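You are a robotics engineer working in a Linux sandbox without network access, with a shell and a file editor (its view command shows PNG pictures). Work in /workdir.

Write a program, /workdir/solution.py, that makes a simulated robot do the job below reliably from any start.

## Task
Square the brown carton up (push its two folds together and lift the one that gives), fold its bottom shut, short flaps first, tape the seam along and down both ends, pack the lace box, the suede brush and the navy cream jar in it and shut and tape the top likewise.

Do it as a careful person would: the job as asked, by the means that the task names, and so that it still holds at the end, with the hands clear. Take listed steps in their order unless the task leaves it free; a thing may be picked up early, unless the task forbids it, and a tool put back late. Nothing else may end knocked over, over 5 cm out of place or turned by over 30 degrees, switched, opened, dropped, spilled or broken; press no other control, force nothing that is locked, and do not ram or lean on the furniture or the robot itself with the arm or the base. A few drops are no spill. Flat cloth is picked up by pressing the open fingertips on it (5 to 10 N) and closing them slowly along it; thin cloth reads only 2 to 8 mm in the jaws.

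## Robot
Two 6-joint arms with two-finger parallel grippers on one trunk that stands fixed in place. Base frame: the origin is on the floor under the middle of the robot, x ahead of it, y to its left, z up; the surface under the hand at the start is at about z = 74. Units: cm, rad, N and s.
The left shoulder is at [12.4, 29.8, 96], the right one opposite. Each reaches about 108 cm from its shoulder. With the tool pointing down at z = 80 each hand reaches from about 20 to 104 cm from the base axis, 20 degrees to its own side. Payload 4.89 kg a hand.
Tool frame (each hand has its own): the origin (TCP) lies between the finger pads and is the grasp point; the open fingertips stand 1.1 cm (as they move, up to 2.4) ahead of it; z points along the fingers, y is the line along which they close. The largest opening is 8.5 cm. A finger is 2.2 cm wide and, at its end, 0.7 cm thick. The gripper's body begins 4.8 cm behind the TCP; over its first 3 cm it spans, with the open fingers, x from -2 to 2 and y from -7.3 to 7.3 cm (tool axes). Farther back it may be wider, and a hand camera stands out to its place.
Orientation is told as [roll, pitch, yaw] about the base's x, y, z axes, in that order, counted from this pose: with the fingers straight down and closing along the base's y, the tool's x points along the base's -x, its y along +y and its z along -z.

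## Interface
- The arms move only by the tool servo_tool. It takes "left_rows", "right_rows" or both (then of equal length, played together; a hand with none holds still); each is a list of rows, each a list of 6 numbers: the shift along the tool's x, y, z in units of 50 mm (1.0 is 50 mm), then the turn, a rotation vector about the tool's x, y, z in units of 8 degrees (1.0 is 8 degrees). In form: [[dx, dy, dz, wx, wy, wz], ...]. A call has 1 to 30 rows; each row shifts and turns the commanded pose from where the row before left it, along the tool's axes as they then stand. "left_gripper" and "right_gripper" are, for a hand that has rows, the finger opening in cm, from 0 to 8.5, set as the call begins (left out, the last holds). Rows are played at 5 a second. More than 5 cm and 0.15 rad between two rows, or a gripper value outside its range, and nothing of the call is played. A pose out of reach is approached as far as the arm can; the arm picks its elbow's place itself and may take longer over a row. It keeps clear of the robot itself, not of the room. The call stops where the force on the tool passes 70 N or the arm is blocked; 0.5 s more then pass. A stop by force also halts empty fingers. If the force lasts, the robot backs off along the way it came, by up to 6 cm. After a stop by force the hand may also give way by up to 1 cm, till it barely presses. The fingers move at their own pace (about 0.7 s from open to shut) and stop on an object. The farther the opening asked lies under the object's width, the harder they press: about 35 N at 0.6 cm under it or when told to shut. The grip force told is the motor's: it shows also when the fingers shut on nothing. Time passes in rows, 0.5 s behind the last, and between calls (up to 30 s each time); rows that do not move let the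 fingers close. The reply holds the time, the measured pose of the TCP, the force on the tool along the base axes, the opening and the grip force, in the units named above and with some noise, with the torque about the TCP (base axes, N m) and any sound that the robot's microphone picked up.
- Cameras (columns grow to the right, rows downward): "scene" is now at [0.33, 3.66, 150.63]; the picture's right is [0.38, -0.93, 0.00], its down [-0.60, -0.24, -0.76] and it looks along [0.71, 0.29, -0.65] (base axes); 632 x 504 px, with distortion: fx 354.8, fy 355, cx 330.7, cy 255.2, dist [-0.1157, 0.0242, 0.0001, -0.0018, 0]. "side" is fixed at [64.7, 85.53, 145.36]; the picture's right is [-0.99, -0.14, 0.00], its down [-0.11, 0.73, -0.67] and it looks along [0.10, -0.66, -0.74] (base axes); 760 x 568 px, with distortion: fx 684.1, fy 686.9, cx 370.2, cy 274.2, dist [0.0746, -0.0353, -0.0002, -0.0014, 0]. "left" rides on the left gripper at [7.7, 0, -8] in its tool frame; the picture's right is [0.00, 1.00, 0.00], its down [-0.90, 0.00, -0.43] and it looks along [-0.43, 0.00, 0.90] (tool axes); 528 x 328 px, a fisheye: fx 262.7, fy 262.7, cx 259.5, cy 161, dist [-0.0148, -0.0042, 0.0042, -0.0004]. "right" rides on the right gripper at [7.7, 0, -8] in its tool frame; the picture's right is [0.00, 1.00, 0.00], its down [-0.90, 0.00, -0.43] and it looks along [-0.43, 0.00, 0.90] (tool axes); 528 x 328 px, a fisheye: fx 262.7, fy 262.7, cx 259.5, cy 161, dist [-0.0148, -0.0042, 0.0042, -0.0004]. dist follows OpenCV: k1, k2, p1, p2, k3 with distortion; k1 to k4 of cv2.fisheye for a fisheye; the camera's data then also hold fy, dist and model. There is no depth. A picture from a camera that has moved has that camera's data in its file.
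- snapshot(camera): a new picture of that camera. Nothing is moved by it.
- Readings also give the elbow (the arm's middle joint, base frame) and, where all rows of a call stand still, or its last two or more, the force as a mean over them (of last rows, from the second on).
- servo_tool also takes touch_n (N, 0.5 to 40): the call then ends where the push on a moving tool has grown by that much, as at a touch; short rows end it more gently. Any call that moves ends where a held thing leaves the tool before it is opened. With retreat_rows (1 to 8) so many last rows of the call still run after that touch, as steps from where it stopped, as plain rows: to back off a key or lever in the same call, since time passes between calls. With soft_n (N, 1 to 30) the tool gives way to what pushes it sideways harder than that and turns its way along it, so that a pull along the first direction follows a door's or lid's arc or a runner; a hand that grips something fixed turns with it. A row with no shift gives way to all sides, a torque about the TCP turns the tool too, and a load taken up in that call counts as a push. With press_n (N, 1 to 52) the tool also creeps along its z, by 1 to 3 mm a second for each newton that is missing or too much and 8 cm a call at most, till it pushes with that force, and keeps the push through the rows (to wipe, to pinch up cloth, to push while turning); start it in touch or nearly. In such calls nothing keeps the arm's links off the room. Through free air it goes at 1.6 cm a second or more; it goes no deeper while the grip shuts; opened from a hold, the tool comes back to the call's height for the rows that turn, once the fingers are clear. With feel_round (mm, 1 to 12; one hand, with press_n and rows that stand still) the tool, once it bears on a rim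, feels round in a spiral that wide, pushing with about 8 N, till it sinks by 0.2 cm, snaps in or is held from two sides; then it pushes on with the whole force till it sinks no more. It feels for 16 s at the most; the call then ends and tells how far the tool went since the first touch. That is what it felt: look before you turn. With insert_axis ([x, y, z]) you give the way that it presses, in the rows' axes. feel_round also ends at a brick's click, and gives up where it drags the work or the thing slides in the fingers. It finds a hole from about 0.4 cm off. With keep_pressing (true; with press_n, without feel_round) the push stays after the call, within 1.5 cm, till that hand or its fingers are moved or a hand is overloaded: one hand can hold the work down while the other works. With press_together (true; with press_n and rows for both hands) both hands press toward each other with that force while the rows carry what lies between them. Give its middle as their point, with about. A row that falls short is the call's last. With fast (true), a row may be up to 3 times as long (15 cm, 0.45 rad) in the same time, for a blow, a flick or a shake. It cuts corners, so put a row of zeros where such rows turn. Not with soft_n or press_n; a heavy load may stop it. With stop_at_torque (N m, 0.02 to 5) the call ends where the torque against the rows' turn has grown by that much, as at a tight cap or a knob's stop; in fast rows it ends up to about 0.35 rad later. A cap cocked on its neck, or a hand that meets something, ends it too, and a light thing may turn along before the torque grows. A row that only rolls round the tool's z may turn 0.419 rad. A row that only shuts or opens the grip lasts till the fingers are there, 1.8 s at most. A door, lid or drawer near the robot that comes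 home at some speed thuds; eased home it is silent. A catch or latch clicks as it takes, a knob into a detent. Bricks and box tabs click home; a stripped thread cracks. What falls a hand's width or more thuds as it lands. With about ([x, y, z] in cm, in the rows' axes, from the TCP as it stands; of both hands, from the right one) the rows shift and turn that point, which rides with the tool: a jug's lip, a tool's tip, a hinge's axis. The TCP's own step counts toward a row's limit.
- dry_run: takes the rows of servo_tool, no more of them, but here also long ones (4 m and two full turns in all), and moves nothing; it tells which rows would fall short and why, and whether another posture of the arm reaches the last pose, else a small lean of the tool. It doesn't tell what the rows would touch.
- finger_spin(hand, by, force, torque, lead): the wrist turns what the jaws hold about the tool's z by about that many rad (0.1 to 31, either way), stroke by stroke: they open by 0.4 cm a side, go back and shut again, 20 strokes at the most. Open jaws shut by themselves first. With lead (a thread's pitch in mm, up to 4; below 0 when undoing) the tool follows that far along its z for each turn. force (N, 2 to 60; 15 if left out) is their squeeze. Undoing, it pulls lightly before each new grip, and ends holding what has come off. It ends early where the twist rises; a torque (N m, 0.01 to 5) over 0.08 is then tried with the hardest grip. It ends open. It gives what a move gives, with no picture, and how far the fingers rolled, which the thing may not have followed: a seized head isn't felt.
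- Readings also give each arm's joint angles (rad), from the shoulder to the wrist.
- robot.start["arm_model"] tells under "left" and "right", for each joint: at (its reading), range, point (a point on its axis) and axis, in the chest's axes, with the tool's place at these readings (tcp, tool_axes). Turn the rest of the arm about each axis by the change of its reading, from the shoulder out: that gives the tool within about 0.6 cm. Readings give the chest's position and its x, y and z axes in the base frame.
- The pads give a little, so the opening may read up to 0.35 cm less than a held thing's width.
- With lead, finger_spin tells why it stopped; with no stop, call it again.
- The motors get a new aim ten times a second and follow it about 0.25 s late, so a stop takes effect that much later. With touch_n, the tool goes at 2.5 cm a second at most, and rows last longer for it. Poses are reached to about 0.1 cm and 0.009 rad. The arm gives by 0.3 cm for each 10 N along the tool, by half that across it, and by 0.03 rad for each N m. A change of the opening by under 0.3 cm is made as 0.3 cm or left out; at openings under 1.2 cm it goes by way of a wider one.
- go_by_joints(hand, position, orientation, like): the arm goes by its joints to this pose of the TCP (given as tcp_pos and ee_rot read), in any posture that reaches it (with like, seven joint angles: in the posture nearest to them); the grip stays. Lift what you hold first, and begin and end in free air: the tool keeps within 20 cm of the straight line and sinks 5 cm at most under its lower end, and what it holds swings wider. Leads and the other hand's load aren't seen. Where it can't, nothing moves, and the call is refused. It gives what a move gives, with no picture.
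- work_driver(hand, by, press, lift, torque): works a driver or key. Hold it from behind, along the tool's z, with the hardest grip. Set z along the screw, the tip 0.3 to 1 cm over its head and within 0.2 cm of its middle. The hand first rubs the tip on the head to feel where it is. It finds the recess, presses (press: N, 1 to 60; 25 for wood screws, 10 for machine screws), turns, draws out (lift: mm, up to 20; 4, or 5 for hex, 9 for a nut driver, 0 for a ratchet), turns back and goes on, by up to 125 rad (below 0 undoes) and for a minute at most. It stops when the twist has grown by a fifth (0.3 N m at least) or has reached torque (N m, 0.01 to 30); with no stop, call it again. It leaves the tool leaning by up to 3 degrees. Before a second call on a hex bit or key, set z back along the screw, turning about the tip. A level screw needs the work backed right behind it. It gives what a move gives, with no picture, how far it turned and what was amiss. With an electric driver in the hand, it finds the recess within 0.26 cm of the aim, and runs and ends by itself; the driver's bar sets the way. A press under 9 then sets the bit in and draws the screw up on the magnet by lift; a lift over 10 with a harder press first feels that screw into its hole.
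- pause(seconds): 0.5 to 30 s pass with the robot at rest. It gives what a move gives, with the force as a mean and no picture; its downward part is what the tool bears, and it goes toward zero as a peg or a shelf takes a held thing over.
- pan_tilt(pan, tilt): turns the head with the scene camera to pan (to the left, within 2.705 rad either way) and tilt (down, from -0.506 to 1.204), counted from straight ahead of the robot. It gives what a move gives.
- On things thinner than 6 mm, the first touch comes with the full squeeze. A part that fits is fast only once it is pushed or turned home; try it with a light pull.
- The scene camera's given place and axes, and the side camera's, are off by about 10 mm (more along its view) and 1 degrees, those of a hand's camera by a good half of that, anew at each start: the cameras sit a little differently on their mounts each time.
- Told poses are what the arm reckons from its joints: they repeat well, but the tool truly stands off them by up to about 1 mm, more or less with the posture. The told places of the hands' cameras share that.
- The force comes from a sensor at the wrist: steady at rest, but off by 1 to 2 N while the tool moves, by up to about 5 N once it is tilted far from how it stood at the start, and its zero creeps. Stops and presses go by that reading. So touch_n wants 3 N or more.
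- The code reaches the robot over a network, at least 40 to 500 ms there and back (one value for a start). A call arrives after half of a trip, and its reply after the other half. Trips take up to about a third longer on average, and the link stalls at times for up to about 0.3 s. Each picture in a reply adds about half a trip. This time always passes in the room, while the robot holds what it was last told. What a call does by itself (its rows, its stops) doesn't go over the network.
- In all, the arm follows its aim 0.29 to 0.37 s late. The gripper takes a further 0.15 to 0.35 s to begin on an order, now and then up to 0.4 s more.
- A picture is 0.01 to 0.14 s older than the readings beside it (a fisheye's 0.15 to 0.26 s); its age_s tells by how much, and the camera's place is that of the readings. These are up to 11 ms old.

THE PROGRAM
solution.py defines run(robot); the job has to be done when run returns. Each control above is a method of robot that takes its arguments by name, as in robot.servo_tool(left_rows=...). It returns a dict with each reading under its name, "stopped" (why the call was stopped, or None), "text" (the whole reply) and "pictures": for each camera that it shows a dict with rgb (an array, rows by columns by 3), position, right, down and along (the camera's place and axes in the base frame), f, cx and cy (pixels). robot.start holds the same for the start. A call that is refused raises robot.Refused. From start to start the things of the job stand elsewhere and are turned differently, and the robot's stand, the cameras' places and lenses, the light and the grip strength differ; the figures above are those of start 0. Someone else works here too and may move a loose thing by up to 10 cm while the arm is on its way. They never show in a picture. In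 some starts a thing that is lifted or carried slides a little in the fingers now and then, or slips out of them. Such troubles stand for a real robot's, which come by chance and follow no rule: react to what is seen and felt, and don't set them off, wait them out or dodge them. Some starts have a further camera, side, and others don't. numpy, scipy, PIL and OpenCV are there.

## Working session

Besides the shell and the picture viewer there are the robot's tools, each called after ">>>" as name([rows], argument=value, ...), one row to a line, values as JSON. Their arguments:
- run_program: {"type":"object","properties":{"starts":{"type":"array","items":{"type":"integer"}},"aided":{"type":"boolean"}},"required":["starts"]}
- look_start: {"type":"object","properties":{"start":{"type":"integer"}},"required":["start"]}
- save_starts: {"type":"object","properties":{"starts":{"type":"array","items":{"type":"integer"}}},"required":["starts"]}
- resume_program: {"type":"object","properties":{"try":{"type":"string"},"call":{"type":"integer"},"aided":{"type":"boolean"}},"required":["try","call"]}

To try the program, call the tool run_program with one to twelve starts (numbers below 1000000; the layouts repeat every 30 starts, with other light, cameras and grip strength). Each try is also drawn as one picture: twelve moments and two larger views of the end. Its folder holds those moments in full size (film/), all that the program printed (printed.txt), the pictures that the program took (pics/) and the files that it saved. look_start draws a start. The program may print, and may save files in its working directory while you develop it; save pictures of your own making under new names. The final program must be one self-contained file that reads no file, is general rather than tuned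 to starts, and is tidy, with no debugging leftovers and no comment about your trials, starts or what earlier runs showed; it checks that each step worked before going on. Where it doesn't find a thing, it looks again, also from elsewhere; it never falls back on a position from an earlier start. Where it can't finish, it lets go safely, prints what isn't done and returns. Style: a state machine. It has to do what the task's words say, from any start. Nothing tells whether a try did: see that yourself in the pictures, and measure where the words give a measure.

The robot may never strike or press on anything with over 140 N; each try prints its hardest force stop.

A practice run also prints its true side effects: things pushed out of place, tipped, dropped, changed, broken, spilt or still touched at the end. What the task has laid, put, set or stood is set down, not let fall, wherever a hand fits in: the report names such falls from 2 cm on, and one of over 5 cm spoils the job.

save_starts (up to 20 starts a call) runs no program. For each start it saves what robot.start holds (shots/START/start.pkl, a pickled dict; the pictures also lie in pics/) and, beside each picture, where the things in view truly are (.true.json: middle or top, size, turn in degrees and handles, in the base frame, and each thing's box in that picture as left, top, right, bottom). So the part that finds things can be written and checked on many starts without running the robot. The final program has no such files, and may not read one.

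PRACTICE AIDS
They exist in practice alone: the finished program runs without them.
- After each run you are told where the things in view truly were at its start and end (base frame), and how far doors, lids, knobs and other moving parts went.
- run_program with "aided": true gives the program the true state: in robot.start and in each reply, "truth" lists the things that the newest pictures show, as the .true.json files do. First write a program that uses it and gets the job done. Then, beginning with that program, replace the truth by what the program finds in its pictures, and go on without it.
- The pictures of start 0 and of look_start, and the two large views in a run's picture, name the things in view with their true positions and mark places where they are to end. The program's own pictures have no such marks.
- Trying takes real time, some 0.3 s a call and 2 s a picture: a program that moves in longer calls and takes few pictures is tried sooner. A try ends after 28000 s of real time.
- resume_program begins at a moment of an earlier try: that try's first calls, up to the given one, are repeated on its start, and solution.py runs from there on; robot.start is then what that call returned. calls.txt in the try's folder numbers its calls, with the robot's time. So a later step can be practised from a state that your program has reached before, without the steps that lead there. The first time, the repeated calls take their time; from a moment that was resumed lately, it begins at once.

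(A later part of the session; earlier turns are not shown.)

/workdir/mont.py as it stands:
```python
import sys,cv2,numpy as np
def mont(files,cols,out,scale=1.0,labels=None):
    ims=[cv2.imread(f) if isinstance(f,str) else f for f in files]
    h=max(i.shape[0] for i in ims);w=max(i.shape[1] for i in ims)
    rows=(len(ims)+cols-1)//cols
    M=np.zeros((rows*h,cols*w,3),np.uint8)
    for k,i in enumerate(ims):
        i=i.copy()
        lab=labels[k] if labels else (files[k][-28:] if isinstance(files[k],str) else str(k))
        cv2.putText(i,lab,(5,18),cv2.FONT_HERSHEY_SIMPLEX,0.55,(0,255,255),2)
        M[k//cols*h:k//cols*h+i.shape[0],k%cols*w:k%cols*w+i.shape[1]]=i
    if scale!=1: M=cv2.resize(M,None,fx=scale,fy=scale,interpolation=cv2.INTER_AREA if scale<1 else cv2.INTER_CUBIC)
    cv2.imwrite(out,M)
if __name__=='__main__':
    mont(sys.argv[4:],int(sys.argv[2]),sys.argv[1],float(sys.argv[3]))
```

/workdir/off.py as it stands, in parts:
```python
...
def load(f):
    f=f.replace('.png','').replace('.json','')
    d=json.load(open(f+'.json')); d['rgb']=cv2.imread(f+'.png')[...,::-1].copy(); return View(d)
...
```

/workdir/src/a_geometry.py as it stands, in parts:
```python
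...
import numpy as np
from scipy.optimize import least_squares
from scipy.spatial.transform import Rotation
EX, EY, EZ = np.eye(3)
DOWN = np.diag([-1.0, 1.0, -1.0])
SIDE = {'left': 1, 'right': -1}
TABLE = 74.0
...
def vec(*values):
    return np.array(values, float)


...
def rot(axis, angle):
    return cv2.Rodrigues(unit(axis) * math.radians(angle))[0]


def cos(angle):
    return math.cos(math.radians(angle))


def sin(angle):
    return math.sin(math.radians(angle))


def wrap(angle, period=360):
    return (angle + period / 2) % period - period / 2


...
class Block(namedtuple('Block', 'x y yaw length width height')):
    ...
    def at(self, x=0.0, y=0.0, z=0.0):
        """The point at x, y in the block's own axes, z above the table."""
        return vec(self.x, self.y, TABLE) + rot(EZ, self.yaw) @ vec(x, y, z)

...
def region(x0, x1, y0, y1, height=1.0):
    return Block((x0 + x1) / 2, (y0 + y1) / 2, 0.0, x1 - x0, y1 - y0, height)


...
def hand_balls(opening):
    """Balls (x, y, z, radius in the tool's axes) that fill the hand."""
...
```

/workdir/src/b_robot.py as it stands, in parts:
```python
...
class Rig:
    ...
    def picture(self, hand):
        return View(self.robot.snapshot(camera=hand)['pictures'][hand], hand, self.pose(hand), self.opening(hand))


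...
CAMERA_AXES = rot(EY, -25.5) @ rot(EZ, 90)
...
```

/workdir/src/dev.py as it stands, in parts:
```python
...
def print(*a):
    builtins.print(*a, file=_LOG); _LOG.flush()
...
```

View /workdir/tmp/m1.png

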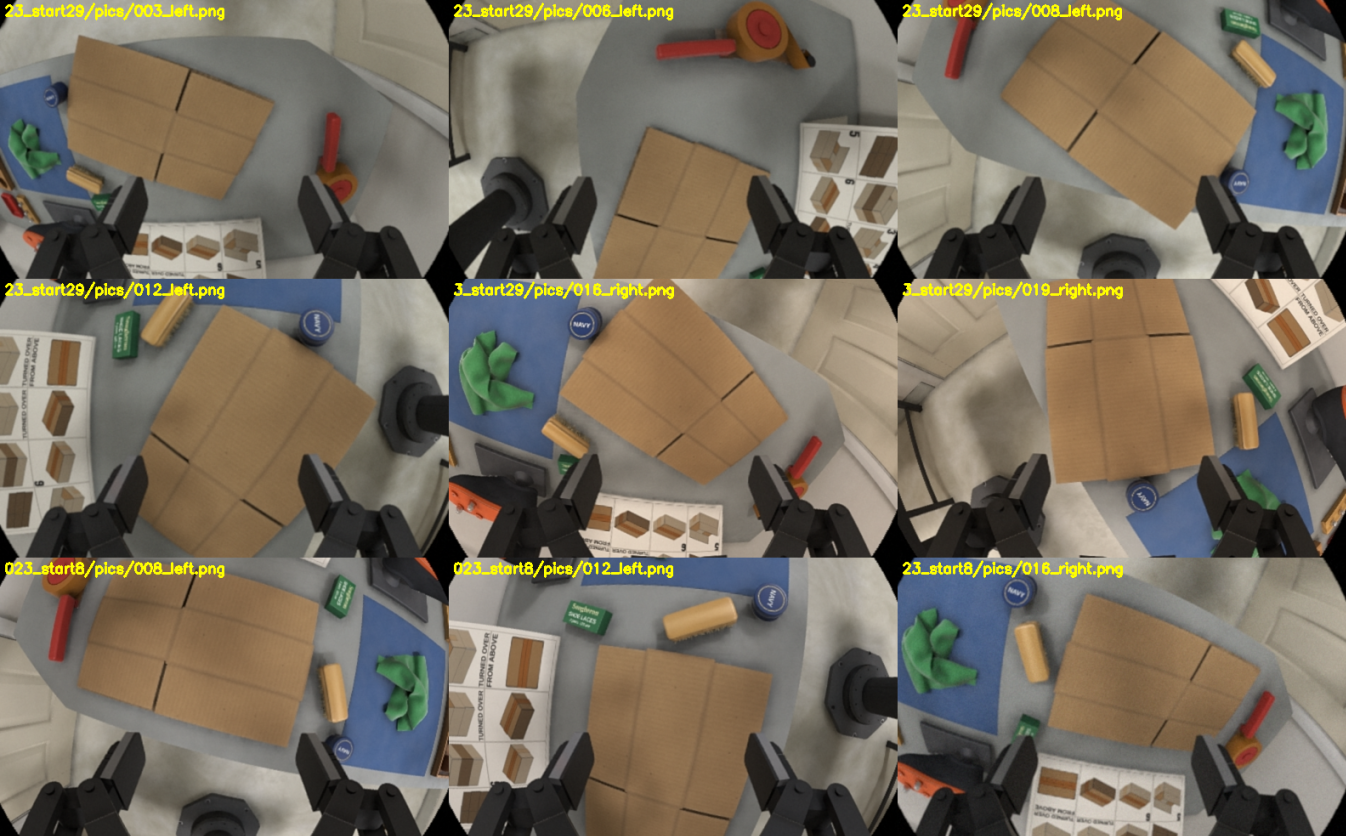

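```bash
cd /workdir && cat > src/c_vision.py <<'EOF'


# ---------------------------------------------------------------- vision

# Each tint is log(R/G) and log(B/G) under white light, and how far off that direction a colour may lie.
TINTS = {'brown': (0.19, -0.28, 0.13), 'green': (-0.30, -0.15, 0.17), 'navy': (-0.16, 0.36, 0.22),
         'red': (1.0, -0.05, 0.35), 'orange': (0.55, -0.85, 0.3)}


class View:
    """A picture of a hand's camera, as maps of how much each pixel is of a tint."""

    def __init__(self, picture, hand, tool, opening):
        self.hand, self.tool = hand, tool
        self.told = np.array(picture['position'], float)
        u, _, vt = np.linalg.svd(np.column_stack([picture['right'], picture['down'], picture['along']]))
        self.position, self.axes = self.told, u @ vt
        self.told_axes = self.axes
        self.focal, self.middle = vec(picture['f'], picture['fy']), vec(picture['cx'], picture['cy'])
        self.lens = np.array(picture['dist'][:4], float)
        rgb = cv2.GaussianBlur(np.asarray(picture['rgb'], np.float32), (0, 0), 0.7)
        self.seen = self.free_of_fingers(rgb.shape[:2], opening)
        red, green, blue = np.log(rgb + 4).transpose(2, 0, 1)
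        colour = np.dstack([red - green, blue - green])
        plain = (self.seen > 0) & (rgb.min(-1) > 40) & (rgb.max(-1) < 250)
        grey = np.zeros(2)
        for tolerance in (0.2, 0.12, 0.08):
            near = plain & (np.linalg.norm(colour - grey, axis=-1) < tolerance)
            grey = np.median(colour[near], axis=0) if near.sum() > 500 else grey
        self.colour, self.light = (colour - grey).astype(np.float32), green
        self.maps = {}

    def free_of_fingers(self, shape, opening):
        rows, columns = np.indices(shape)
        seen = (np.hypot(columns - self.middle[0], rows - self.middle[1]) < 255).astype(np.uint8)
        balls = hand_balls(opening)
        for side in (1, -1):
            finger = balls[(balls[:, 1] * side > 0) & (balls[:, 2] > -7.5)]
            rim = np.vstack([finger[:, :3] + (finger[:, 3:] + 0.45) * d for d in (EX, -EX, EY, -EY, EZ)])
            pixels = self.project(self.tool[0] + rim @ self.tool[1].T)
            cv2.fillConvexPoly(seen, cv2.convexHull(pixels[pixels[:, 0] > -900].astype(np.int32)), 0)
        return seen.astype(np.float32)

    def mounted(self, mount):
        """Corrects the told place of the camera by a shift and a turn in its own axes."""
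        self.position = self.told + self.told_axes @ mount[:3]
        self.axes = self.told_axes @ cv2.Rodrigues(np.radians(mount[3:]))[0]
        return self

    def project(self, points):
        local = (points - self.position) @ self.axes
        radius = np.hypot(local[..., 0], local[..., 1]) + 1e-9
        angle = np.arctan2(radius, local[..., 2])
        bent = angle * np.polyval(np.r_[self.lens[::-1], 1], angle * angle)
        pixels = local[..., :2] * (bent / radius)[..., None] * self.focal + self.middle
        return np.where(angle[..., None] < 1.5, pixels, -1000).astype(np.float32)

    def likeness(self, tint):
        if tint not in self.maps:
            *colour, spread = TINTS[tint]
            strength = self.colour @ (colour / np.dot(colour, colour))
            off = np.linalg.norm(self.colour - strength[..., None] * colour, axis=-1)
            like = np.clip(strength, 0, 1) * np.exp(-(off / spread / np.maximum(strength, 1)) ** 4)
            self.maps[tint] = like.astype(np.float32)
        return self.maps[tint]

    def sample(self, image, points):
        """An image's values at points of the room, and whether each is in sight."""
        pixels = self.project(points).reshape(-1, 2)
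        values = map_coordinates(image, pixels.T[::-1], order=1)
        seen = map_coordinates(self.seen, pixels.T[::-1], order=0) > 0
        return values.reshape(points.shape[:-1]), seen.reshape(points.shape[:-1])
EOF
sed -i 's/^from scipy.optimize import least_squares/from scipy.ndimage import map_coordinates\nfrom scipy.optimize import least_squares/' src/a_geometry.py
cat > dv.py <<'EOF'
# offline vision helpers
import glob,pickle,sys,time
for f in ('a_geometry','b_robot','c_vision'): exec(open(f'/workdir/src/{f}.py').read())
np.set_printoptions(precision=2,suppress=True,linewidth=170)
from mont import mont
def shots(run):
    V=[];T={}
    for s in pickle.load(open(run+'/shots.pkl','rb')):
        if s['hand'] not in SIDE: continue
        p=dict(s['pic']); p['rgb']=cv2.imdecode(p['rgb'],1)
        v=View(p,s['hand'],(np.array(s['p']),Rotation.from_euler('xyz',s['rot']).as_matrix()@DOWN),s['o']); v.rgb=p['rgb']; v.n=s['n']
        v.truth={t['name']:t for t in s['truth'] or []}; T.update(v.truth); V.append(v)
    return V,T
def flat_truth(T):
    t=T['brown carton inside']; a=t['yaw']+90
    return np.r_[(np.array(t['top'])+rot(EZ,a)@vec(4.45,-8.5,0))[:2],a]
EOF
cat > /tmp/t.py <<'EOF'
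import sys; sys.path.insert(0,'/workdir')
from dv import *
for run in sorted(glob.glob('runs/023*')):
    V,T=shots(run); print(run[9:],flat_truth(T),T.get('red tape gun',{}).get('centre'),T.get('red tape gun',{}).get('yaw'))
    P={}
    c=flat_truth(T); P['carton']=vec(c[0],c[1]-3,75)
    for n,o in (('lace box',(3.6,1.6)),('suede brush',(0,0)),('navy cream jar',(0,1.4))):
        t=T[n]; P[n]=vec(*t['centre'][:2],74+t['size'][2])+rot(EZ,t['yaw'])@vec(*o,0)
    if 'red tape gun' in T:
        t=T['red tape gun']; G=rot(EZ,t['yaw']); c=np.array(t['centre'])
        P['handle']=c+G@vec(-9,-1.8,1.7); P['hub']=c+G@vec(5.5,1,2.5); P['roll']=c+G@vec(3.8,5.4,2.4)
    P['mat']=vec(73,-15,74)
    s=''
    for n,p in P.items():
        L=[]
        for v in V:
            a,ok=v.sample(v.colour[...,0],p[None]); b,_=v.sample(v.colour[...,1],p[None]); l,_=v.sample(v.light,p[None]); l0,_=v.sample(v.light,vec(72,60,74)[None])
            if ok[0]: L.append([a[0],b[0],l[0]])
        s+=' %s%s'%(n[-5:],np.median(L,0))
    print(s)
EOF
python3 /tmp/t.py
```

```text
start13 [72.25 36.3   0.  ] [85.5, 69.8, 76.9] -2.0
 arton[ 0.2  -0.3   4.86] e box[-0.5  -0.27  4.78] brush[ 0.2  -0.35  5.16] m jar[-0.12  0.33  4.55] andle[ 0.85 -0.05  4.21] hub[ 0.94 -0.08  4.03] roll[ 0.6  -0.36  4.4 ] mat[-0.28  0.31  4.68]
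start14 [71.34 32.76  2.  ] [84.9, 66.4, 76.9] 17.0
 arton[ 0.22 -0.3   4.85] e box[-0.43 -0.27  4.66] brush[ 0.2  -0.36  5.13] m jar[-0.11  0.32  4.44] andle[ 0.97 -0.08  4.  ] hub[ 0.88 -0.13  4.08] roll[ 0.34 -0.38  4.66] mat[-0.47 -0.12  4.59]
start20 [ 85.97  31.61 -26.  ] [91.1, 61.2, 76.9] 2.0
 arton[ 0.23 -0.29  4.7 ] e box[-0.44 -0.29  4.76] brush[ 0.19 -0.37  5.14] m jar[-0.2   0.39  4.23] andle[ 0.71 -0.05  4.17] hub[ 0.88 -0.16  3.98] roll[ 0.34 -0.44  4.58] mat[-0.25  0.35  4.77]
start22 [ 83.86  26.68 -14.  ] [87.9, 58.7, 76.9] 12.0
 arton[ 0.21 -0.29  4.68] e box[-0.48 -0.27  4.41] brush[ 0.22 -0.38  4.85] m jar[-0.14  0.31  4.43] andle[ 0.93 -0.07  3.82] hub[ 0.99 -0.07  3.64] roll[ 0.37 -0.32  4.25] mat[-0.25  0.36  4.57]
start29 [ 80.58  20.24 -23.  ] [92.1, 59.8, 76.9] 8.0
 arton[ 0.21 -0.3   4.76] e box[-0.56 -0.29  4.53] brush[ 0.19 -0.36  5.03] m jar[-0.09  0.21  4.59] andle[ 0.99 -0.09  3.91] hub[ 1.02 -0.1   3.75] roll[ 0.52 -0.59  4.2 ] mat[-0.26  0.37  4.73]
start5 [80.72 27.98 28.  ] [88.6, 59.5, 76.9] 13.0
 arton[ 0.21 -0.29  4.74] e box[-0.48 -0.28  4.35] brush[ 0.2  -0.35  5.04] m jar[-0.2   0.48  4.33] andle[ 1.01 -0.07  4.02] hub[ 1.   -0.09  3.92] roll[ 0.41 -0.59  4.4 ] mat[-0.25  0.35  4.77]
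start7 [84.2  26.68 -3.  ] [95.2, 60.7, 76.9] 1.0
 arton[ 0.2  -0.28  4.85] e box[-0.53 -0.25  4.61] brush[ 0.18 -0.33  5.12] m jar[-0.19  0.4   4.46] andle[ 0.95 -0.06  3.85] hub[ 1.02 -0.11  3.78] roll[ 0.46 -0.57  4.35] mat[-0.27  0.38  4.7 ]
start8 [82.35 27.5   0.  ] [87.2, 57.4, 76.9] 10.0
 arton[ 0.21 -0.3   4.69] e box[-0.41 -0.27  4.69] brush[ 0.19 -0.34  5.08] m jar[-0.2   0.45  4.3 ] andle[ 0.9  -0.07  4.06] hub[ 1.03 -0.09  3.75] roll[ 0.37 -0.52  4.52] mat[-0.25  0.37  4.64]
```

```bash
cd /workdir && python3 - <<'EOF'
s=open('src/c_vision.py').read()
s=s.replace("""TINTS = {'brown': (0.19, -0.28, 0.13), 'green': (-0.30, -0.15, 0.17), 'navy': (-0.16, 0.36, 0.22),
         'red': (1.0, -0.05, 0.35), 'orange': (0.55, -0.85, 0.3)}""","""TINTS = {'brown': (0.19, -0.27, 0.13), 'green': (-0.36, -0.2, 0.17), 'navy': (-0.15, 0.34, 0.2),
         'red': (0.8, -0.06, 0.25), 'orange': (0.42, -0.52, 0.25)}""")
s=s.replace("""            self.maps[tint] = like.astype(np.float32)
""","""            if tint == 'navy':  # darker than a blue ground
                ground = cv2.morphologyEx(cv2.GaussianBlur(self.light, (0, 0), 4), cv2.MORPH_CLOSE, np.ones((95, 95)))
                like *= np.clip((ground - self.light - 0.1) / 0.3, 0, 1)
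            if tint == 'orange':  # stronger than brown card
                like *= np.clip((strength - 0.7) / 0.25, 0, 1)
            self.maps[tint] = like.astype(np.float32)
""")
s+='''

# Points round an upright prism of one tint, with their outward normals; it reaches from `low` to `high`.
Outline = namedtuple('Outline', 'tint points normals low high')
Fit = namedtuple('Fit', 'x y yaw support')


def oblong(tint, length, width, low, high, centre=(0, 0)):
    points, normals = [], []
    for normal, half, span in (((1, 0), length / 2, width), ((0, 1), width / 2, length)):
        offsets = np.linspace(-0.5, 0.5, int(np.clip(span / 1.2, 4, 16))) * (span - min(0.4 * span, 1.6))
        for sign, offset in itertools.product((1, -1), offsets):
            normals.append(sign * vec(*normal))
            points.append(centre + normals[-1] * half + offset * vec(*normal[::-1]))
    return Outline(tint, np.array(points), np.array(normals), low, high)


def disc(tint, radius, low, high, centre=(0, 0)):
    normals = np.array([(cos(angle), sin(angle)) for angle in range(0, 360, 18)])
    return Outline(tint, centre + radius * normals, normals, low, high)


def silhouette(outline, places, view):
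    """The points and normals of an outline as the view sees it, for each of the places (x, y, yaw)."""
    c, s = np.cos(np.radians(places[:, 2:])), np.sin(np.radians(places[:, 2:]))

    def turned(v):
        return np.stack([c * v[:, 0] - s * v[:, 1], s * v[:, 0] + c * v[:, 1], 0 * c * v[:, 0]], axis=-1)

    points, normals = turned(outline.points) + (places * (1, 1, 0))[:, None], turned(outline.normals)
    facing = ((view.position - points) * normals).sum(-1) > 0
    points[..., 2] = TABLE + np.where(facing, outline.low, outline.high)
    return points, normals


def search(views, shape, area, yaws, step):
    """The few places within an area at which the outlines of a shape best match the views."""
    first = shape[0]
    grid = np.array([area.at(x, y, first.high) for x in np.arange(-area.length / 2, area.length / 2, step)
                     for y in np.arange(-area.width / 2, area.width / 2, step)])
    votes = [view.sample(cv2.blur(view.likeness(first.tint), (9, 9)), grid) for view in views]
    likely = sum(like * seen for like, seen in votes) > 0.2 * sum(seen for _, seen in votes)
    places = np.array([(*(point - rot(EZ, yaw) @ np.r_[first.points.mean(0), 0])[:2], yaw)
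                       for yaw in yaws for point in grid[likely]]).reshape(-1, 3)
    score, count = np.zeros(len(places)), np.zeros(len(places))
    for view, outline in itertools.product(views, shape):
        sparse = outline._replace(points=outline.points[::3], normals=outline.normals[::3]) if step > 1 else outline
        points, normals = silhouette(sparse, places, view)
        inner, seen = view.sample(view.likeness(outline.tint), points - 0.8 * step * normals)
        outer, also = view.sample(view.likeness(outline.tint), points + 0.8 * step * normals)
        score += ((inner - outer) * seen * also).sum(1)
        count += (0.3 + 0.7 * seen * also).sum(1)
    best = []
    for place in places[np.argsort(-score / count)[:300]]:
        if len(best) < 3 and all(np.hypot(*(place - other)[:2]) > 2.5 * step for other in best):
            best.append(place)
    return best


def edges(view, outline, place, window):
    """Looks across an outline for the tint's edge. Gives the rays to it and which points are seen and found."""
    (points,), (normals,) = silhouette(outline, place[None], view)
    offsets = np.arange(-window - 0.4, window + 0.41, 0.05)
    profile, seen = view.sample(view.likeness(outline.tint), points[:, None] + offsets[:, None] * normals[:, None])
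    kernel = np.r_[np.linspace(0.5, 1.5, 8), 0, np.linspace(-1.5, -0.5, 8)] / 8
    drop = np.lib.stride_tricks.sliding_window_view(profile, 17, axis=1) @ kernel
    peak = (drop * np.exp(-0.3 * (offsets[8:-8] / window) ** 2)).argmax(1)
    seen = seen.all(1)
    found = seen & (drop[np.arange(len(peak)), peak] > 0.3) & (peak > 0) & (peak < drop.shape[1] - 1)
    return (points + offsets[8 + peak, None] * normals - view.position) @ view.axes, seen, found


def refine(views, shape, place, windows=(0.9, 0.6, 0.5), mount=None):
    """Fits a shape to the edges near a place. Given a mount, it is fitted too, in place."""
    pairs = list(itertools.product(views, shape))
    for window in windows:
        measured = [edges(view, outline, place, window) for view, outline in pairs]

        def misses(values):
            parts = []
            for (view, outline), (rays, _, found) in zip(pairs, measured):
                if mount is not None:
                    view.mounted(values[3:])
                (points,), (normals,) = silhouette(outline, values[None, :3], view)
                rays = rays @ view.axes.T
                hits = view.position + rays * (points[:, 2:] - view.position[2]) / rays[:, 2:]
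                parts.append(((hits - points) * normals).sum(1)[found])
            return np.concatenate(parts)

        def cost(values):
            return np.r_[misses(values), (values[:3] - place) * (0.02, 0.02, 0.002), values[3:] * 0.2]

        values = least_squares(cost, place if mount is None else np.r_[place, mount], loss='cauchy', f_scale=0.2).x
        place = values[:3]
        if mount is not None:
            mount[:] = values[3:]
        good = np.abs(misses(values)) < 0.35
    normals = np.vstack([outline.normals[found] for (_, outline), (_, _, found) in zip(pairs, measured)])[good]
    held = np.linalg.eigvalsh(normals.T @ normals)[0] >= 3
    return Fit(*place, held * good.sum() / max(sum(seen.sum() for _, seen, _ in measured), 12))


def locate(views, shape, area, yaws, step=0.7):
    """The best fit of a shape within an area."""
    windows = (1.3 * step, max(0.7 * step, 0.6), 0.5)
    fits = [refine(views, shape, place, windows) for place in search(views, shape, area, yaws, step)]
    return max(fits, key=lambda fit: fit.support, default=Fit(area.x, area.y, 0.0, 0.0))


def table_edge(views):
    """The x of the table's front edge: the line at table height that is an edge of plain colours in all views."""
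    xs, ys = np.arange(48, 78, 0.1), np.arange(-35, 48, 0.5)
    points = np.stack(np.broadcast_arrays(xs[:, None], ys, TABLE), axis=-1)
    votes = np.zeros(len(xs) - 6)
    for view in views:
        light, seen = view.sample(view.light, points)
        tinted, _ = view.sample(np.linalg.norm(view.colour, axis=-1), points)
        plain = cv2.erode((seen & (tinted < 0.2)).astype(np.uint8), np.ones((13, 1)))[3:-3]
        step = cv2.blur((light[6:] - light[:-6]) * plain, (15, 1))
        votes += np.minimum(np.abs(step), 0.12).sum(1) / (plain.sum(1) + 20)
    votes -= cv2.blur(votes[:, None], (1, 41))[:, 0]
    return xs[3 + votes.argmax()], votes.max() / votes.std()
'''
open('src/c_vision.py','w').write(s)
EOF
cat > /tmp/t.py <<'EOF'
import sys; sys.path.insert(0,'/workdir')
from dv import *
FLAT=[oblong('brown',27.2,41.2,0.1,0.9)]
SH={'lace box':([oblong('green',8.5,4.2,0,2.6)],range(0,180,15)),'suede brush':([oblong('brown',10,3.6,1.5,3.7)],range(0,180,15)),'navy cream jar':([disc('navy',2.4,0,4.2)],[0]),
'red tape gun':([oblong('red',12,2.2,1.2,4.6,(-9.35,-1.8)),disc('red',3.6,5.4,5.4,(3.8,1.0))],range(-40,41,6))}
for run in sorted(glob.glob('runs/023*')):
    V,T=shots(run); t0=time.time(); print(run[9:])
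    for h in SIDE:
        W=[v for v in V if v.hand==h]
        f=locate(W,FLAT,region(60,100,10,48),range(-45,46,5),1.6); m=np.zeros(6)
        g=refine(W,FLAT,np.array(f[:3]),(2,1.2,0.7,0.5),m)
        print('  ',h,np.array(f[:3])-flat_truth(T),'%.2f'%f.support,'->',np.array(g[:3])-flat_truth(T),'%.2f'%g.support,m,'%.1fs'%(time.time()-t0))
    print('   edge',np.array(table_edge(V)),T.get('polishing cloth',{}).get('centre'),end=' ')
    for n,(sh,yaws) in SH.items():
        W=[v for v in V if v.hand=='left']
        f=locate(W,sh,region(56,110,-12,30) if 'gun' not in n else region(56,110,40,80),yaws); t=T[n]
        print(n[-3:],np.r_[np.array(f[:2])-t['centre'][:2],wrap(f.yaw-t['yaw'],180)*('jar' not in n)],'%.2f'%f.support,end=' ')
    print('%.1fs'%(time.time()-t0))
EOF
python3 /tmp/t.py
```

```text
start13
   left [ 0.18 -0.16  0.41] 0.73 -> [ 0.2  -0.01  0.41] 0.88 [ 0.41 -0.16  0.01  0.25 -0.48  0.01] 0.6s
   right [0.16 0.38 0.39] 0.59 -> [ 0.59  0.6  -1.6 ] 0.75 [-0.27 -0.26  1.3   0.29  0.32  1.6 ] 1.1s
   edge [58.7   4.62] [81.1, -10.9, 76.1] box [ 0.08 -0.04 -0.6 ] 1.00 ush [ 0.01 -0.05  0.34] 0.96 jar [-0.23 -0.34  0.  ] 0.55 gun [ 0.12  0.32 -2.44] 0.52 3.5s
start14
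   left [-0.09  0.52  0.25] 0.54 -> [ 0.21  0.03 -0.15] 0.88 [ 1.12  0.01  0.33  0.12 -0.64  0.32] 0.7s
   right [-0.2   0.24  0.28] 0.53 -> [ 0.53  0.59 -1.83] 0.73 [-0.01 -0.    0.64 -0.2  -0.31  1.86] 1.2s
   edge [58.6   3.82] [81.1, -15.9, 76.1] box [ 0.01 -0.2  -0.49] 1.00 ush [-0.12 -0.1  -0.49] 0.94 jar [-0.29  0.13  0.  ] 0.69 gun [ 0.58  0.23 -0.84] 0.54 3.6s
start20
   left [0.57 0.23 0.77] 0.42 -> [ 0.04 -0.1   0.7 ] 0.90 [-0.04  0.22 -1.   -0.54 -0.41  0.07] 0.7s
   right [ 0.11  0.12 -0.84] 0.51 -> [ 0.21  0.29 -0.46] 0.90 [-0.41 -0.94 -1.02 -0.93 -0.19 -0.07] 1.3s
   edge [63.8   6.49] [86.1, -20.9, 76.1] box [ 0.37 -0.05  0.63] 0.98 ush [ 0.27 -0.19  0.24] 0.99 jar [ 0.17 -0.12  0.  ] 0.82 gun [-0.09  0.18  0.4 ] 0.83 3.4s
start22
   left [ 0.33 -1.02 -0.31] 0.48 -> [-0.02 -0.05  0.03] 0.96 [ 0.95 -0.58 -0.37 -0.31  0.11 -0.5 ] 0.7s
   right [ 0.06  0.37 -0.45] 0.73 -> [ 0.55  0.02 -3.75] 0.88 [-0.14 -0.3   0.04 -0.67 -0.56  2.88] 1.3s
   edge [63.8   5.79] [86.1, -20.9, 76.1] box [ 0.18 -0.25  0.38] 0.98 ush [ 0.25 -0.04  0.6 ] 0.82 jar [-0.07 -0.11 -0.  ] 0.78 gun [ 0.05  0.23 -0.04] 0.83 3.5s
start29
   left [ 0.24 -0.32  0.21] 0.63 -> [ 0.18 -0.3   1.3 ] 0.88 [-0.14  0.18 -0.27 -0.38 -0.25  0.28] 0.6s
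   right [0.21 0.45 0.15] 0.50 -> [ 0.32 -0.19 -3.96] 0.95 [ 0.43 -0.45 -0.69 -0.08 -1.98  3.59] 1.2s
   edge [63.8   5.58] [86.1, -20.9, 76.1] box [ 0.27 -0.18  1.19] 0.98 ush [ 0.33 -0.23  0.54] 0.86 jar [-0.39 -1.12  0.  ] 0.38 gun [0.05 0.12 0.31] 0.88 3.8s
start5
   left [-0.47 -0.31 -0.97] 0.49 -> [ 0.05 -0.29 -0.95] 0.88 [ 0.86 -0.8   1.   -0.51 -0.17  0.49] 0.8s
   right [ 0.02 -0.1   0.01] 0.81 -> [ 0.66 -0.18 -4.22] 0.87 [-0.28 -0.55  0.36 -0.5  -0.71  3.8 ] 1.4s
   edge [63.6   4.71] [86.1, -20.9, 76.1] box [-0.05 -0.47 -0.7 ] 0.87 ush [ 0.01 -0.43 -0.97] 0.90 jar [-0.45 -0.66 -0.  ] 0.38 gun [ 0.41 -0.07 -1.28] 0.87 3.7s
start7
   left [-0.25 -0.17 -0.61] 0.80 -> [ 0.06 -0.2   0.38] 0.93 [ 0.66 -0.59  0.19 -1.   -0.77 -1.21] 0.7s
   right [0.13 0.17 0.03] 0.92 -> [ 0.73 -0.14 -4.47] 0.92 [ 0.28 -0.18  0.19 -0.06 -1.08  4.09] 1.3s
   edge [68.6   5.87] [91.1, -20.9, 76.1] box [ 0.2  -0.09  0.86] 0.98 ush [ 0.26 -0.14 -0.13] 0.99 jar [ 0.01 -0.57  0.  ] 0.75 gun [0.07 0.18 0.38] 0.80 3.8s
start8
   left [-0.02 -0.28  0.4 ] 0.88 -> [ 0.   -0.32  0.16] 0.94 [ 0.65  0.19 -0.29  0.01 -0.66 -0.39] 0.8s
   right [ 0.18 -0.33  0.01] 0.43 -> [ 1.02 -0.29 -4.76] 0.85 [ 0.59 -0.48  0.33 -1.44 -1.65  5.05] 1.4s
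   edge [63.7  4.6] [86.1, -20.9, 76.1] box [ 0.02 -0.38 -0.24] 0.93 ush [-0.03 -0.31  0.59] 0.89 jar [-0.53 -0.67 -0.  ] 0.33 gun [ 0.1  -0.04 -0.28] 0.87 3.9s
```

```bash
cd /workdir && cat > /tmp/t.py <<'EOF'
import sys; sys.path.insert(0,'/workdir')
from dv import *
ims=[]
for run in ('runs/023_start8','runs/023_start29','runs/023_start13'):
    V,T=shots(run)
    print(np.array([np.r_[(v.told-v.tool[0])@v.tool[1],Rotation.from_matrix((v.tool[1]@CAMERA_AXES).T@v.told_axes).as_rotvec(degrees=True)] for v in V]).std(0))
    for v in (V[3],V[4]):
        c=v.project(np.array(T['navy cream jar']['centre'])).astype(int); 
        for im in (v.rgb[...,::-1],np.dstack([(v.likeness('navy')*255*(0.5+0.5*v.seen)).astype(np.uint8)]*3)):
            ims.append(cv2.resize(cv2.getRectSubPix(np.ascontiguousarray(im),(70,70),(float(c[0]),float(c[1]))),None,fx=3,fy=3))
mont(ims,6,'tmp/m1.png')
V,T=shots('runs/023_start29'); v=V[3]
cv2.imwrite('tmp/m2.png',np.vstack([cv2.imread('tmp/m1.png')[:,:1056],np.hstack([(v.rgb[...,::-1]*(0.4+0.6*v.seen[...,None])).astype(np.uint8),(np.dstack([v.likeness(t) for t in ('navy','green','brown')])*255).astype(np.uint8)])]))
EOF
python3 /tmp/t.py
```

```text
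[0.05 0.05 0.02 0.07 0.08 0.01]
[0.05 0.05 0.02 0.07 0.05 0.05]
[0.05 0.06 0.05 0.04 0.06 0.04]
```

View /workdir/tmp/m2.png

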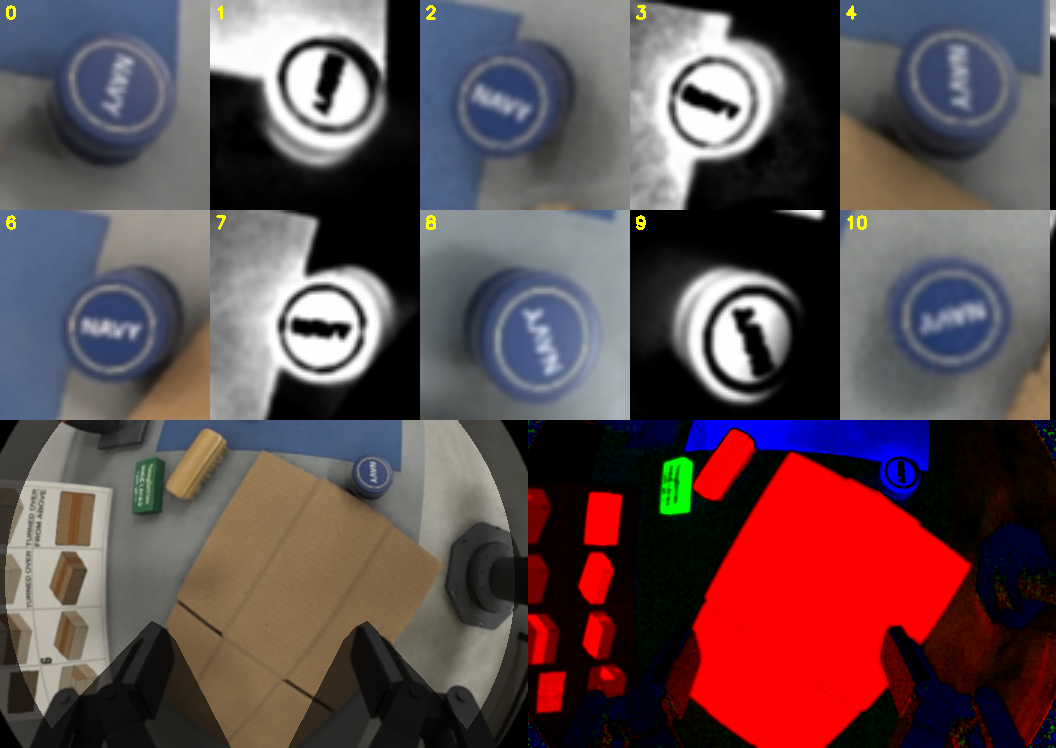

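```bash
cd /workdir && python3 - <<'EOF'
s=open('src/c_vision.py').read()
old=s[s.index("            if tint == 'navy':"):s.index("            if tint == 'orange':")]
s=s.replace(old,"""            if tint == 'navy':  # the area within the light ring that is printed on the jar's blue lid
                lines = np.clip((cv2.morphologyEx(self.light, cv2.MORPH_TOPHAT, round_kernel(11)) - 0.06) / 0.14, 0, 1)
                lines *= cv2.morphologyEx(like, cv2.MORPH_CLOSE, round_kernel(11)) ** 2
                like = cv2.morphologyEx(lines, cv2.MORPH_CLOSE, round_kernel(23))
""")
s=s.replace("""class View:""","""def round_kernel(size):
    return cv2.getStructuringElement(cv2.MORPH_ELLIPSE, (size, size))


class View:""")
s=s.replace("area.at(x, y, first.high)","area.at(x, y, np.mean(first.high))")
s=s.replace("""        sparse = outline._replace(points=outline.points[::3], normals=outline.normals[::3]) if step > 1 else outline
        points, normals = silhouette(sparse, places, view)
""","""        points, normals = silhouette(outline, places, view)
""")
s=s.replace("""            return np.r_[misses(values), (values[:3] - place) * (0.02, 0.02, 0.002), values[3:] * 0.2]

        values = least_squares(cost, place if mount is None else np.r_[place, mount], loss='cauchy', f_scale=0.2).x
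""","""            miss = misses(values)
            return np.r_[np.sign(miss) * 0.2 * np.sqrt(np.log1p((miss / 0.2) ** 2)),
                         (values[:3] - place) * (0.02, 0.02, 0.002), values[3:] * 0.4]

        values = least_squares(cost, place if mount is None else np.r_[place, mount]).x
""")
open('src/c_vision.py','w').write(s)
EOF
cat > /tmp/t.py <<'EOF'
import sys; sys.path.insert(0,'/workdir')
from dv import *
o=oblong('brown',27.2,41.2,0,0); y=o.points[:,1]
FLAT=[o._replace(low=np.interp(y,[-20.5,-3.5],[0.6,0]),high=np.interp(y,[3.5,20.5],[1.4,0.8]))]
SH={'lace box':([oblong('green',8.5,4.2,0,2.6)],range(0,180,15)),'suede brush':([oblong('brown',10,3.6,1.5,3.7)],range(0,180,15)),'navy cream jar':([disc('navy',2.05,4.2,4.2)],[0]),
'red tape gun':([oblong('red',12,2.2,1.2,4.6,(-9.35,-1.8)),disc('red',3.6,5.4,5.4,(3.8,1.0))],range(-40,41,6))}
R={}
def resid(W,shape,place,key):
    for v in W:
      for k,o in enumerate(shape):
        rays,seen,found=edges(v,o,place,0.7); (p,),(n,)=silhouette(o,place[None],v); r=rays@v.axes.T; hit=v.position+r*(p[:,2:]-v.position[2])/r[:,2:]
        m=((hit-p)*n).sum(1); sl=((v.position-p)*n).sum(1)/(v.position[2]-74)
        for i in np.where(found)[0]: R.setdefault((key,k,tuple(o.normals[i].round().astype(int).tolist()) if len(o.points)!=20 else 0),[]).append((sl[i],m[i]))
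for run in sorted(glob.glob('runs/023*')):
    V,T=shots(run); t0=time.time(); print(run[9:],end='')
    for h in SIDE:
        W=[v for v in V if v.hand==h]
        f=locate(W,FLAT,region(60,100,10,48),range(-45,46,5),1.6); m=np.zeros(6)
        g=refine(W,FLAT,np.array(f[:3]),(2,1.2,0.7,0.5),m)
        print('  ',h[0],np.array(g[:3])-flat_truth(T),'%.2f'%g.support,m,end='')
        resid(W,FLAT,np.array(g[:3]),'flat')
    print()
    for n,(sh,yaws) in SH.items():
        W=[v for v in V if v.hand=='left']
        f=locate(W,sh,region(56,110,-12,30) if 'gun' not in n else region(56,110,40,80),yaws); t=T[n]
        print('  ',n[-3:],np.r_[np.array(f[:2])-t['centre'][:2],wrap(f.yaw-t['yaw'],180)*('jar' not in n)],'%.2f'%f.support,end=' ')
        resid(W,sh,np.array(f[:3]),n)
    print('%.1fs'%(time.time()-t0))
for k,v in R.items():
    v=np.array(v); out=[]
    for sel in (v[:,0]<0,v[:,0]>0):
        if sel.sum()>10:
            c=least_squares(lambda c:c[0]+c[1]*v[sel,0]-v[sel,1],[0,0],loss='cauchy',f_scale=0.15).x; out.append('n%d off %.2f dz %.2f'%(sel.sum(),c[0],-c[1]))
        else: out.append('-')
    print(k,out)
EOF
python3 /tmp/t.py
```

```text
start13   l [0.08 0.14 0.24] 0.91 [ 0.24 -0.34 -0.2  -0.05 -0.27 -0.03]   r [ 0.08  0.37 -0.38] 0.78 [-0.2  -0.32  0.68 -0.02  0.45  0.43]
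   box [ 0.18 -0.06 -0.13] 0.98    ush [ 0.08 -0.1   0.5 ] 0.93    jar [-0.22 -0.02  0.  ] 0.78    gun [ 0.19  0.61 -2.07] 0.62 4.8s
start14   l [0.08 0.11 0.02] 0.94 [ 0.61 -0.02 -0.   -0.04 -0.02  0.14]   r [ 0.03  0.31 -0.37] 0.77 [ 0.02 -0.18 -0.06 -0.72 -0.1   0.47]
   box [ 0.16 -0.07 -0.37] 1.00    ush [ 0.   -0.15 -0.01] 0.94    jar [-0.18  0.05  0.  ] 0.73    gun [ 0.24  0.33 -0.03] 0.70 5.2s
start20   l [-0.   -0.01  0.36] 0.96 [-0.12  0.14 -1.12 -0.67 -0.36  0.14]   r [ 0.13  0.18 -0.6 ] 0.91 [-0.25 -0.41 -1.43 -0.39 -0.41 -0.05]
   box [ 0.41 -0.12  0.65] 0.98    ush [ 0.3  -0.27 -0.21] 0.99    jar [ 0.14 -0.11  0.  ] 0.88    gun [-0.04  0.23  0.46] 0.83 4.8s
start22   l [-0.06  0.08 -0.25] 0.99 [ 0.8  -0.62 -0.54 -0.41  0.23 -0.35]   r [ 0.1   0.25 -1.32] 0.90 [-0.07  0.05 -0.25 -0.44 -0.19  0.34]
   box [ 0.11 -0.31  0.43] 0.98    ush [ 0.35 -0.13  0.34] 0.80    jar [-0.15 -0.16 -0.  ] 0.88    gun [ 0.09  0.29 -0.05] 0.83 4.8s
start29   l [ 0.09 -0.18  0.86] 0.95 [ 0.08 -0.09 -0.44 -0.74 -0.53  0.29]   r [ 0.23  0.01 -0.54] 0.98 [-0.16 -0.08 -0.77  0.19 -0.69  0.24]
   box [ 0.29 -0.25  1.11] 0.96    ush [ 0.38 -0.38  0.68] 0.85    jar [-0.05 -0.33  0.  ] 0.76    gun [0.11 0.17 0.21] 0.87 5.3s
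start5   l [-0.03 -0.18 -0.59] 0.94 [ 0.5  -0.51  0.77 -0.13  0.32  0.2 ]   r [ 0.   -0.05 -1.07] 0.97 [-0.24 -0.34 -0.03 -0.39 -0.13  0.71]
   box [ 0.25 -0.46 -0.35] 0.89    ush [ 0.18 -0.41 -0.37] 0.90    jar [-0.23 -0.28 -0.  ] 0.69    gun [ 0.33  0.09 -0.76] 0.86 5.5s
start7   l [-0.04 -0.1  -0.02] 0.97 [ 0.56 -0.54 -0.05 -1.   -0.7  -0.92]   r [ 0.13  0.24 -1.06] 1.00 [ 0.12 -0.11 -0.03 -0.16 -0.21  0.63]
   box [ 0.33 -0.26  0.36] 1.00    ush [ 0.22 -0.28 -0.25] 0.99    jar [-0.09 -0.31  0.  ] 0.75    gun [ 0.19  0.2  -0.02] 0.79 4.9s
start8   l [-0.06 -0.22  0.03] 0.99 [ 0.36  0.09 -0.53 -0.18 -0.38 -0.24]   r [ 0.23  0.07 -0.48] 0.93 [ 0.2  -0.18  0.07 -1.29 -0.28  0.88]
   box [ 0.18 -0.48 -0.03] 0.98    ush [-0.05 -0.42  0.75] 0.93    jar [-0.22 -0.38  0.  ] 0.88    gun [ 0.09  0.02 -0.37] 0.89 5.0s
('flat', 0, (1, 0)) ['n623 off 0.04 dz -0.01', '-']
('flat', 0, (-1, 0)) ['n432 off 0.03 dz -0.04', 'n217 off 0.01 dz -0.02']
('flat', 0, (0, 1)) ['n417 off -0.14 dz 0.09', 'n63 off -0.13 dz -0.31']
('flat', 0, (0, -1)) ['n470 off -0.18 dz 0.15', 'n260 off -0.07 dz -0.11']
('lace box', 0, (-1, 0)) ['n42 off 0.05 dz -0.10', 'n38 off -0.02 dz -0.02']
('lace box', 0, (0, -1)) ['n122 off -0.00 dz -0.03', '-']
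('lace box', 0, (1, 0)) ['n33 off 0.13 dz -0.20', 'n40 off 0.11 dz 0.36']
('lace box', 0, (0, 1)) ['n27 off 0.02 dz 0.10', 'n116 off 0.07 dz 0.23']
('suede brush', 0, (1, 0)) ['n51 off 0.19 dz -0.22', 'n40 off 0.03 dz 0.01']
('suede brush', 0, (-1, 0)) ['n68 off -0.03 dz 0.26', 'n24 off 0.06 dz -0.07']
('suede brush', 0, (0, 1)) ['-', 'n153 off 0.13 dz 0.04']
('suede brush', 0, (0, -1)) ['n183 off -0.06 dz 0.24', '-']
('navy cream jar', 0, 0) ['n181 off -0.00 dz -0.22', 'n189 off -0.03 dz 0.00']
('red tape gun', 0, (1, 0)) ['n23 off 0.60 dz -0.02', '-']
('red tape gun', 0, (-1, 0)) ['-', 'n73 off -0.02 dz 0.27']
('red tape gun', 0, (0, 1)) ['n212 off -0.02 dz -0.22', '-']
('red tape gun', 0, (0, -1)) ['-', 'n210 off -0.11 dz 0.32']
('red tape gun', 1, 0) ['n126 off 0.02 dz -0.23', 'n137 off 0.06 dz 0.15']
```

```bash
cd /workdir && cat > /tmp/t.py <<'EOF'
import sys; sys.path.insert(0,'/workdir')
from dv import *
def ortho(v,z,xr,yr,res=0.2):
    xs=np.arange(xr[1],xr[0],-res); ys=np.arange(yr[1],yr[0],-res)
    P=np.stack(np.broadcast_arrays(xs[:,None],ys[None],z),-1); uv=v.project(P)
    im=cv2.remap(v.rgb[...,::-1],uv[...,0],uv[...,1],1).copy()
    for x in range(int(np.ceil(xr[0]/10)*10),int(xr[1]),10):
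        r=min(int((xr[1]-x)/res),len(xs)-1); im[r,::5]=(255,255,0); cv2.putText(im,str(x),(2,r-2),0,0.4,(255,255,0))
    for y in range(int(np.ceil(yr[0]/10)*10),int(yr[1]),10):
        c=min(int((yr[1]-y)/res),len(ys)-1); im[::5,c]=(255,255,0); cv2.putText(im,str(y),(c+2,len(xs)-4),0,0.4,(255,255,0))
    return im
V,T=shots('runs/023_start29')
mont([ortho(V[2],74,(55,125),(-45,80)),ortho(V[4],74,(55,125),(-45,80)),ortho(V[1],74,(55,125),(-45,80)),ortho(V[5],74,(55,125),(-45,80))],2,'tmp/m1.png')
EOF
python3 /tmp/t.py
```

```text
(no output)
```

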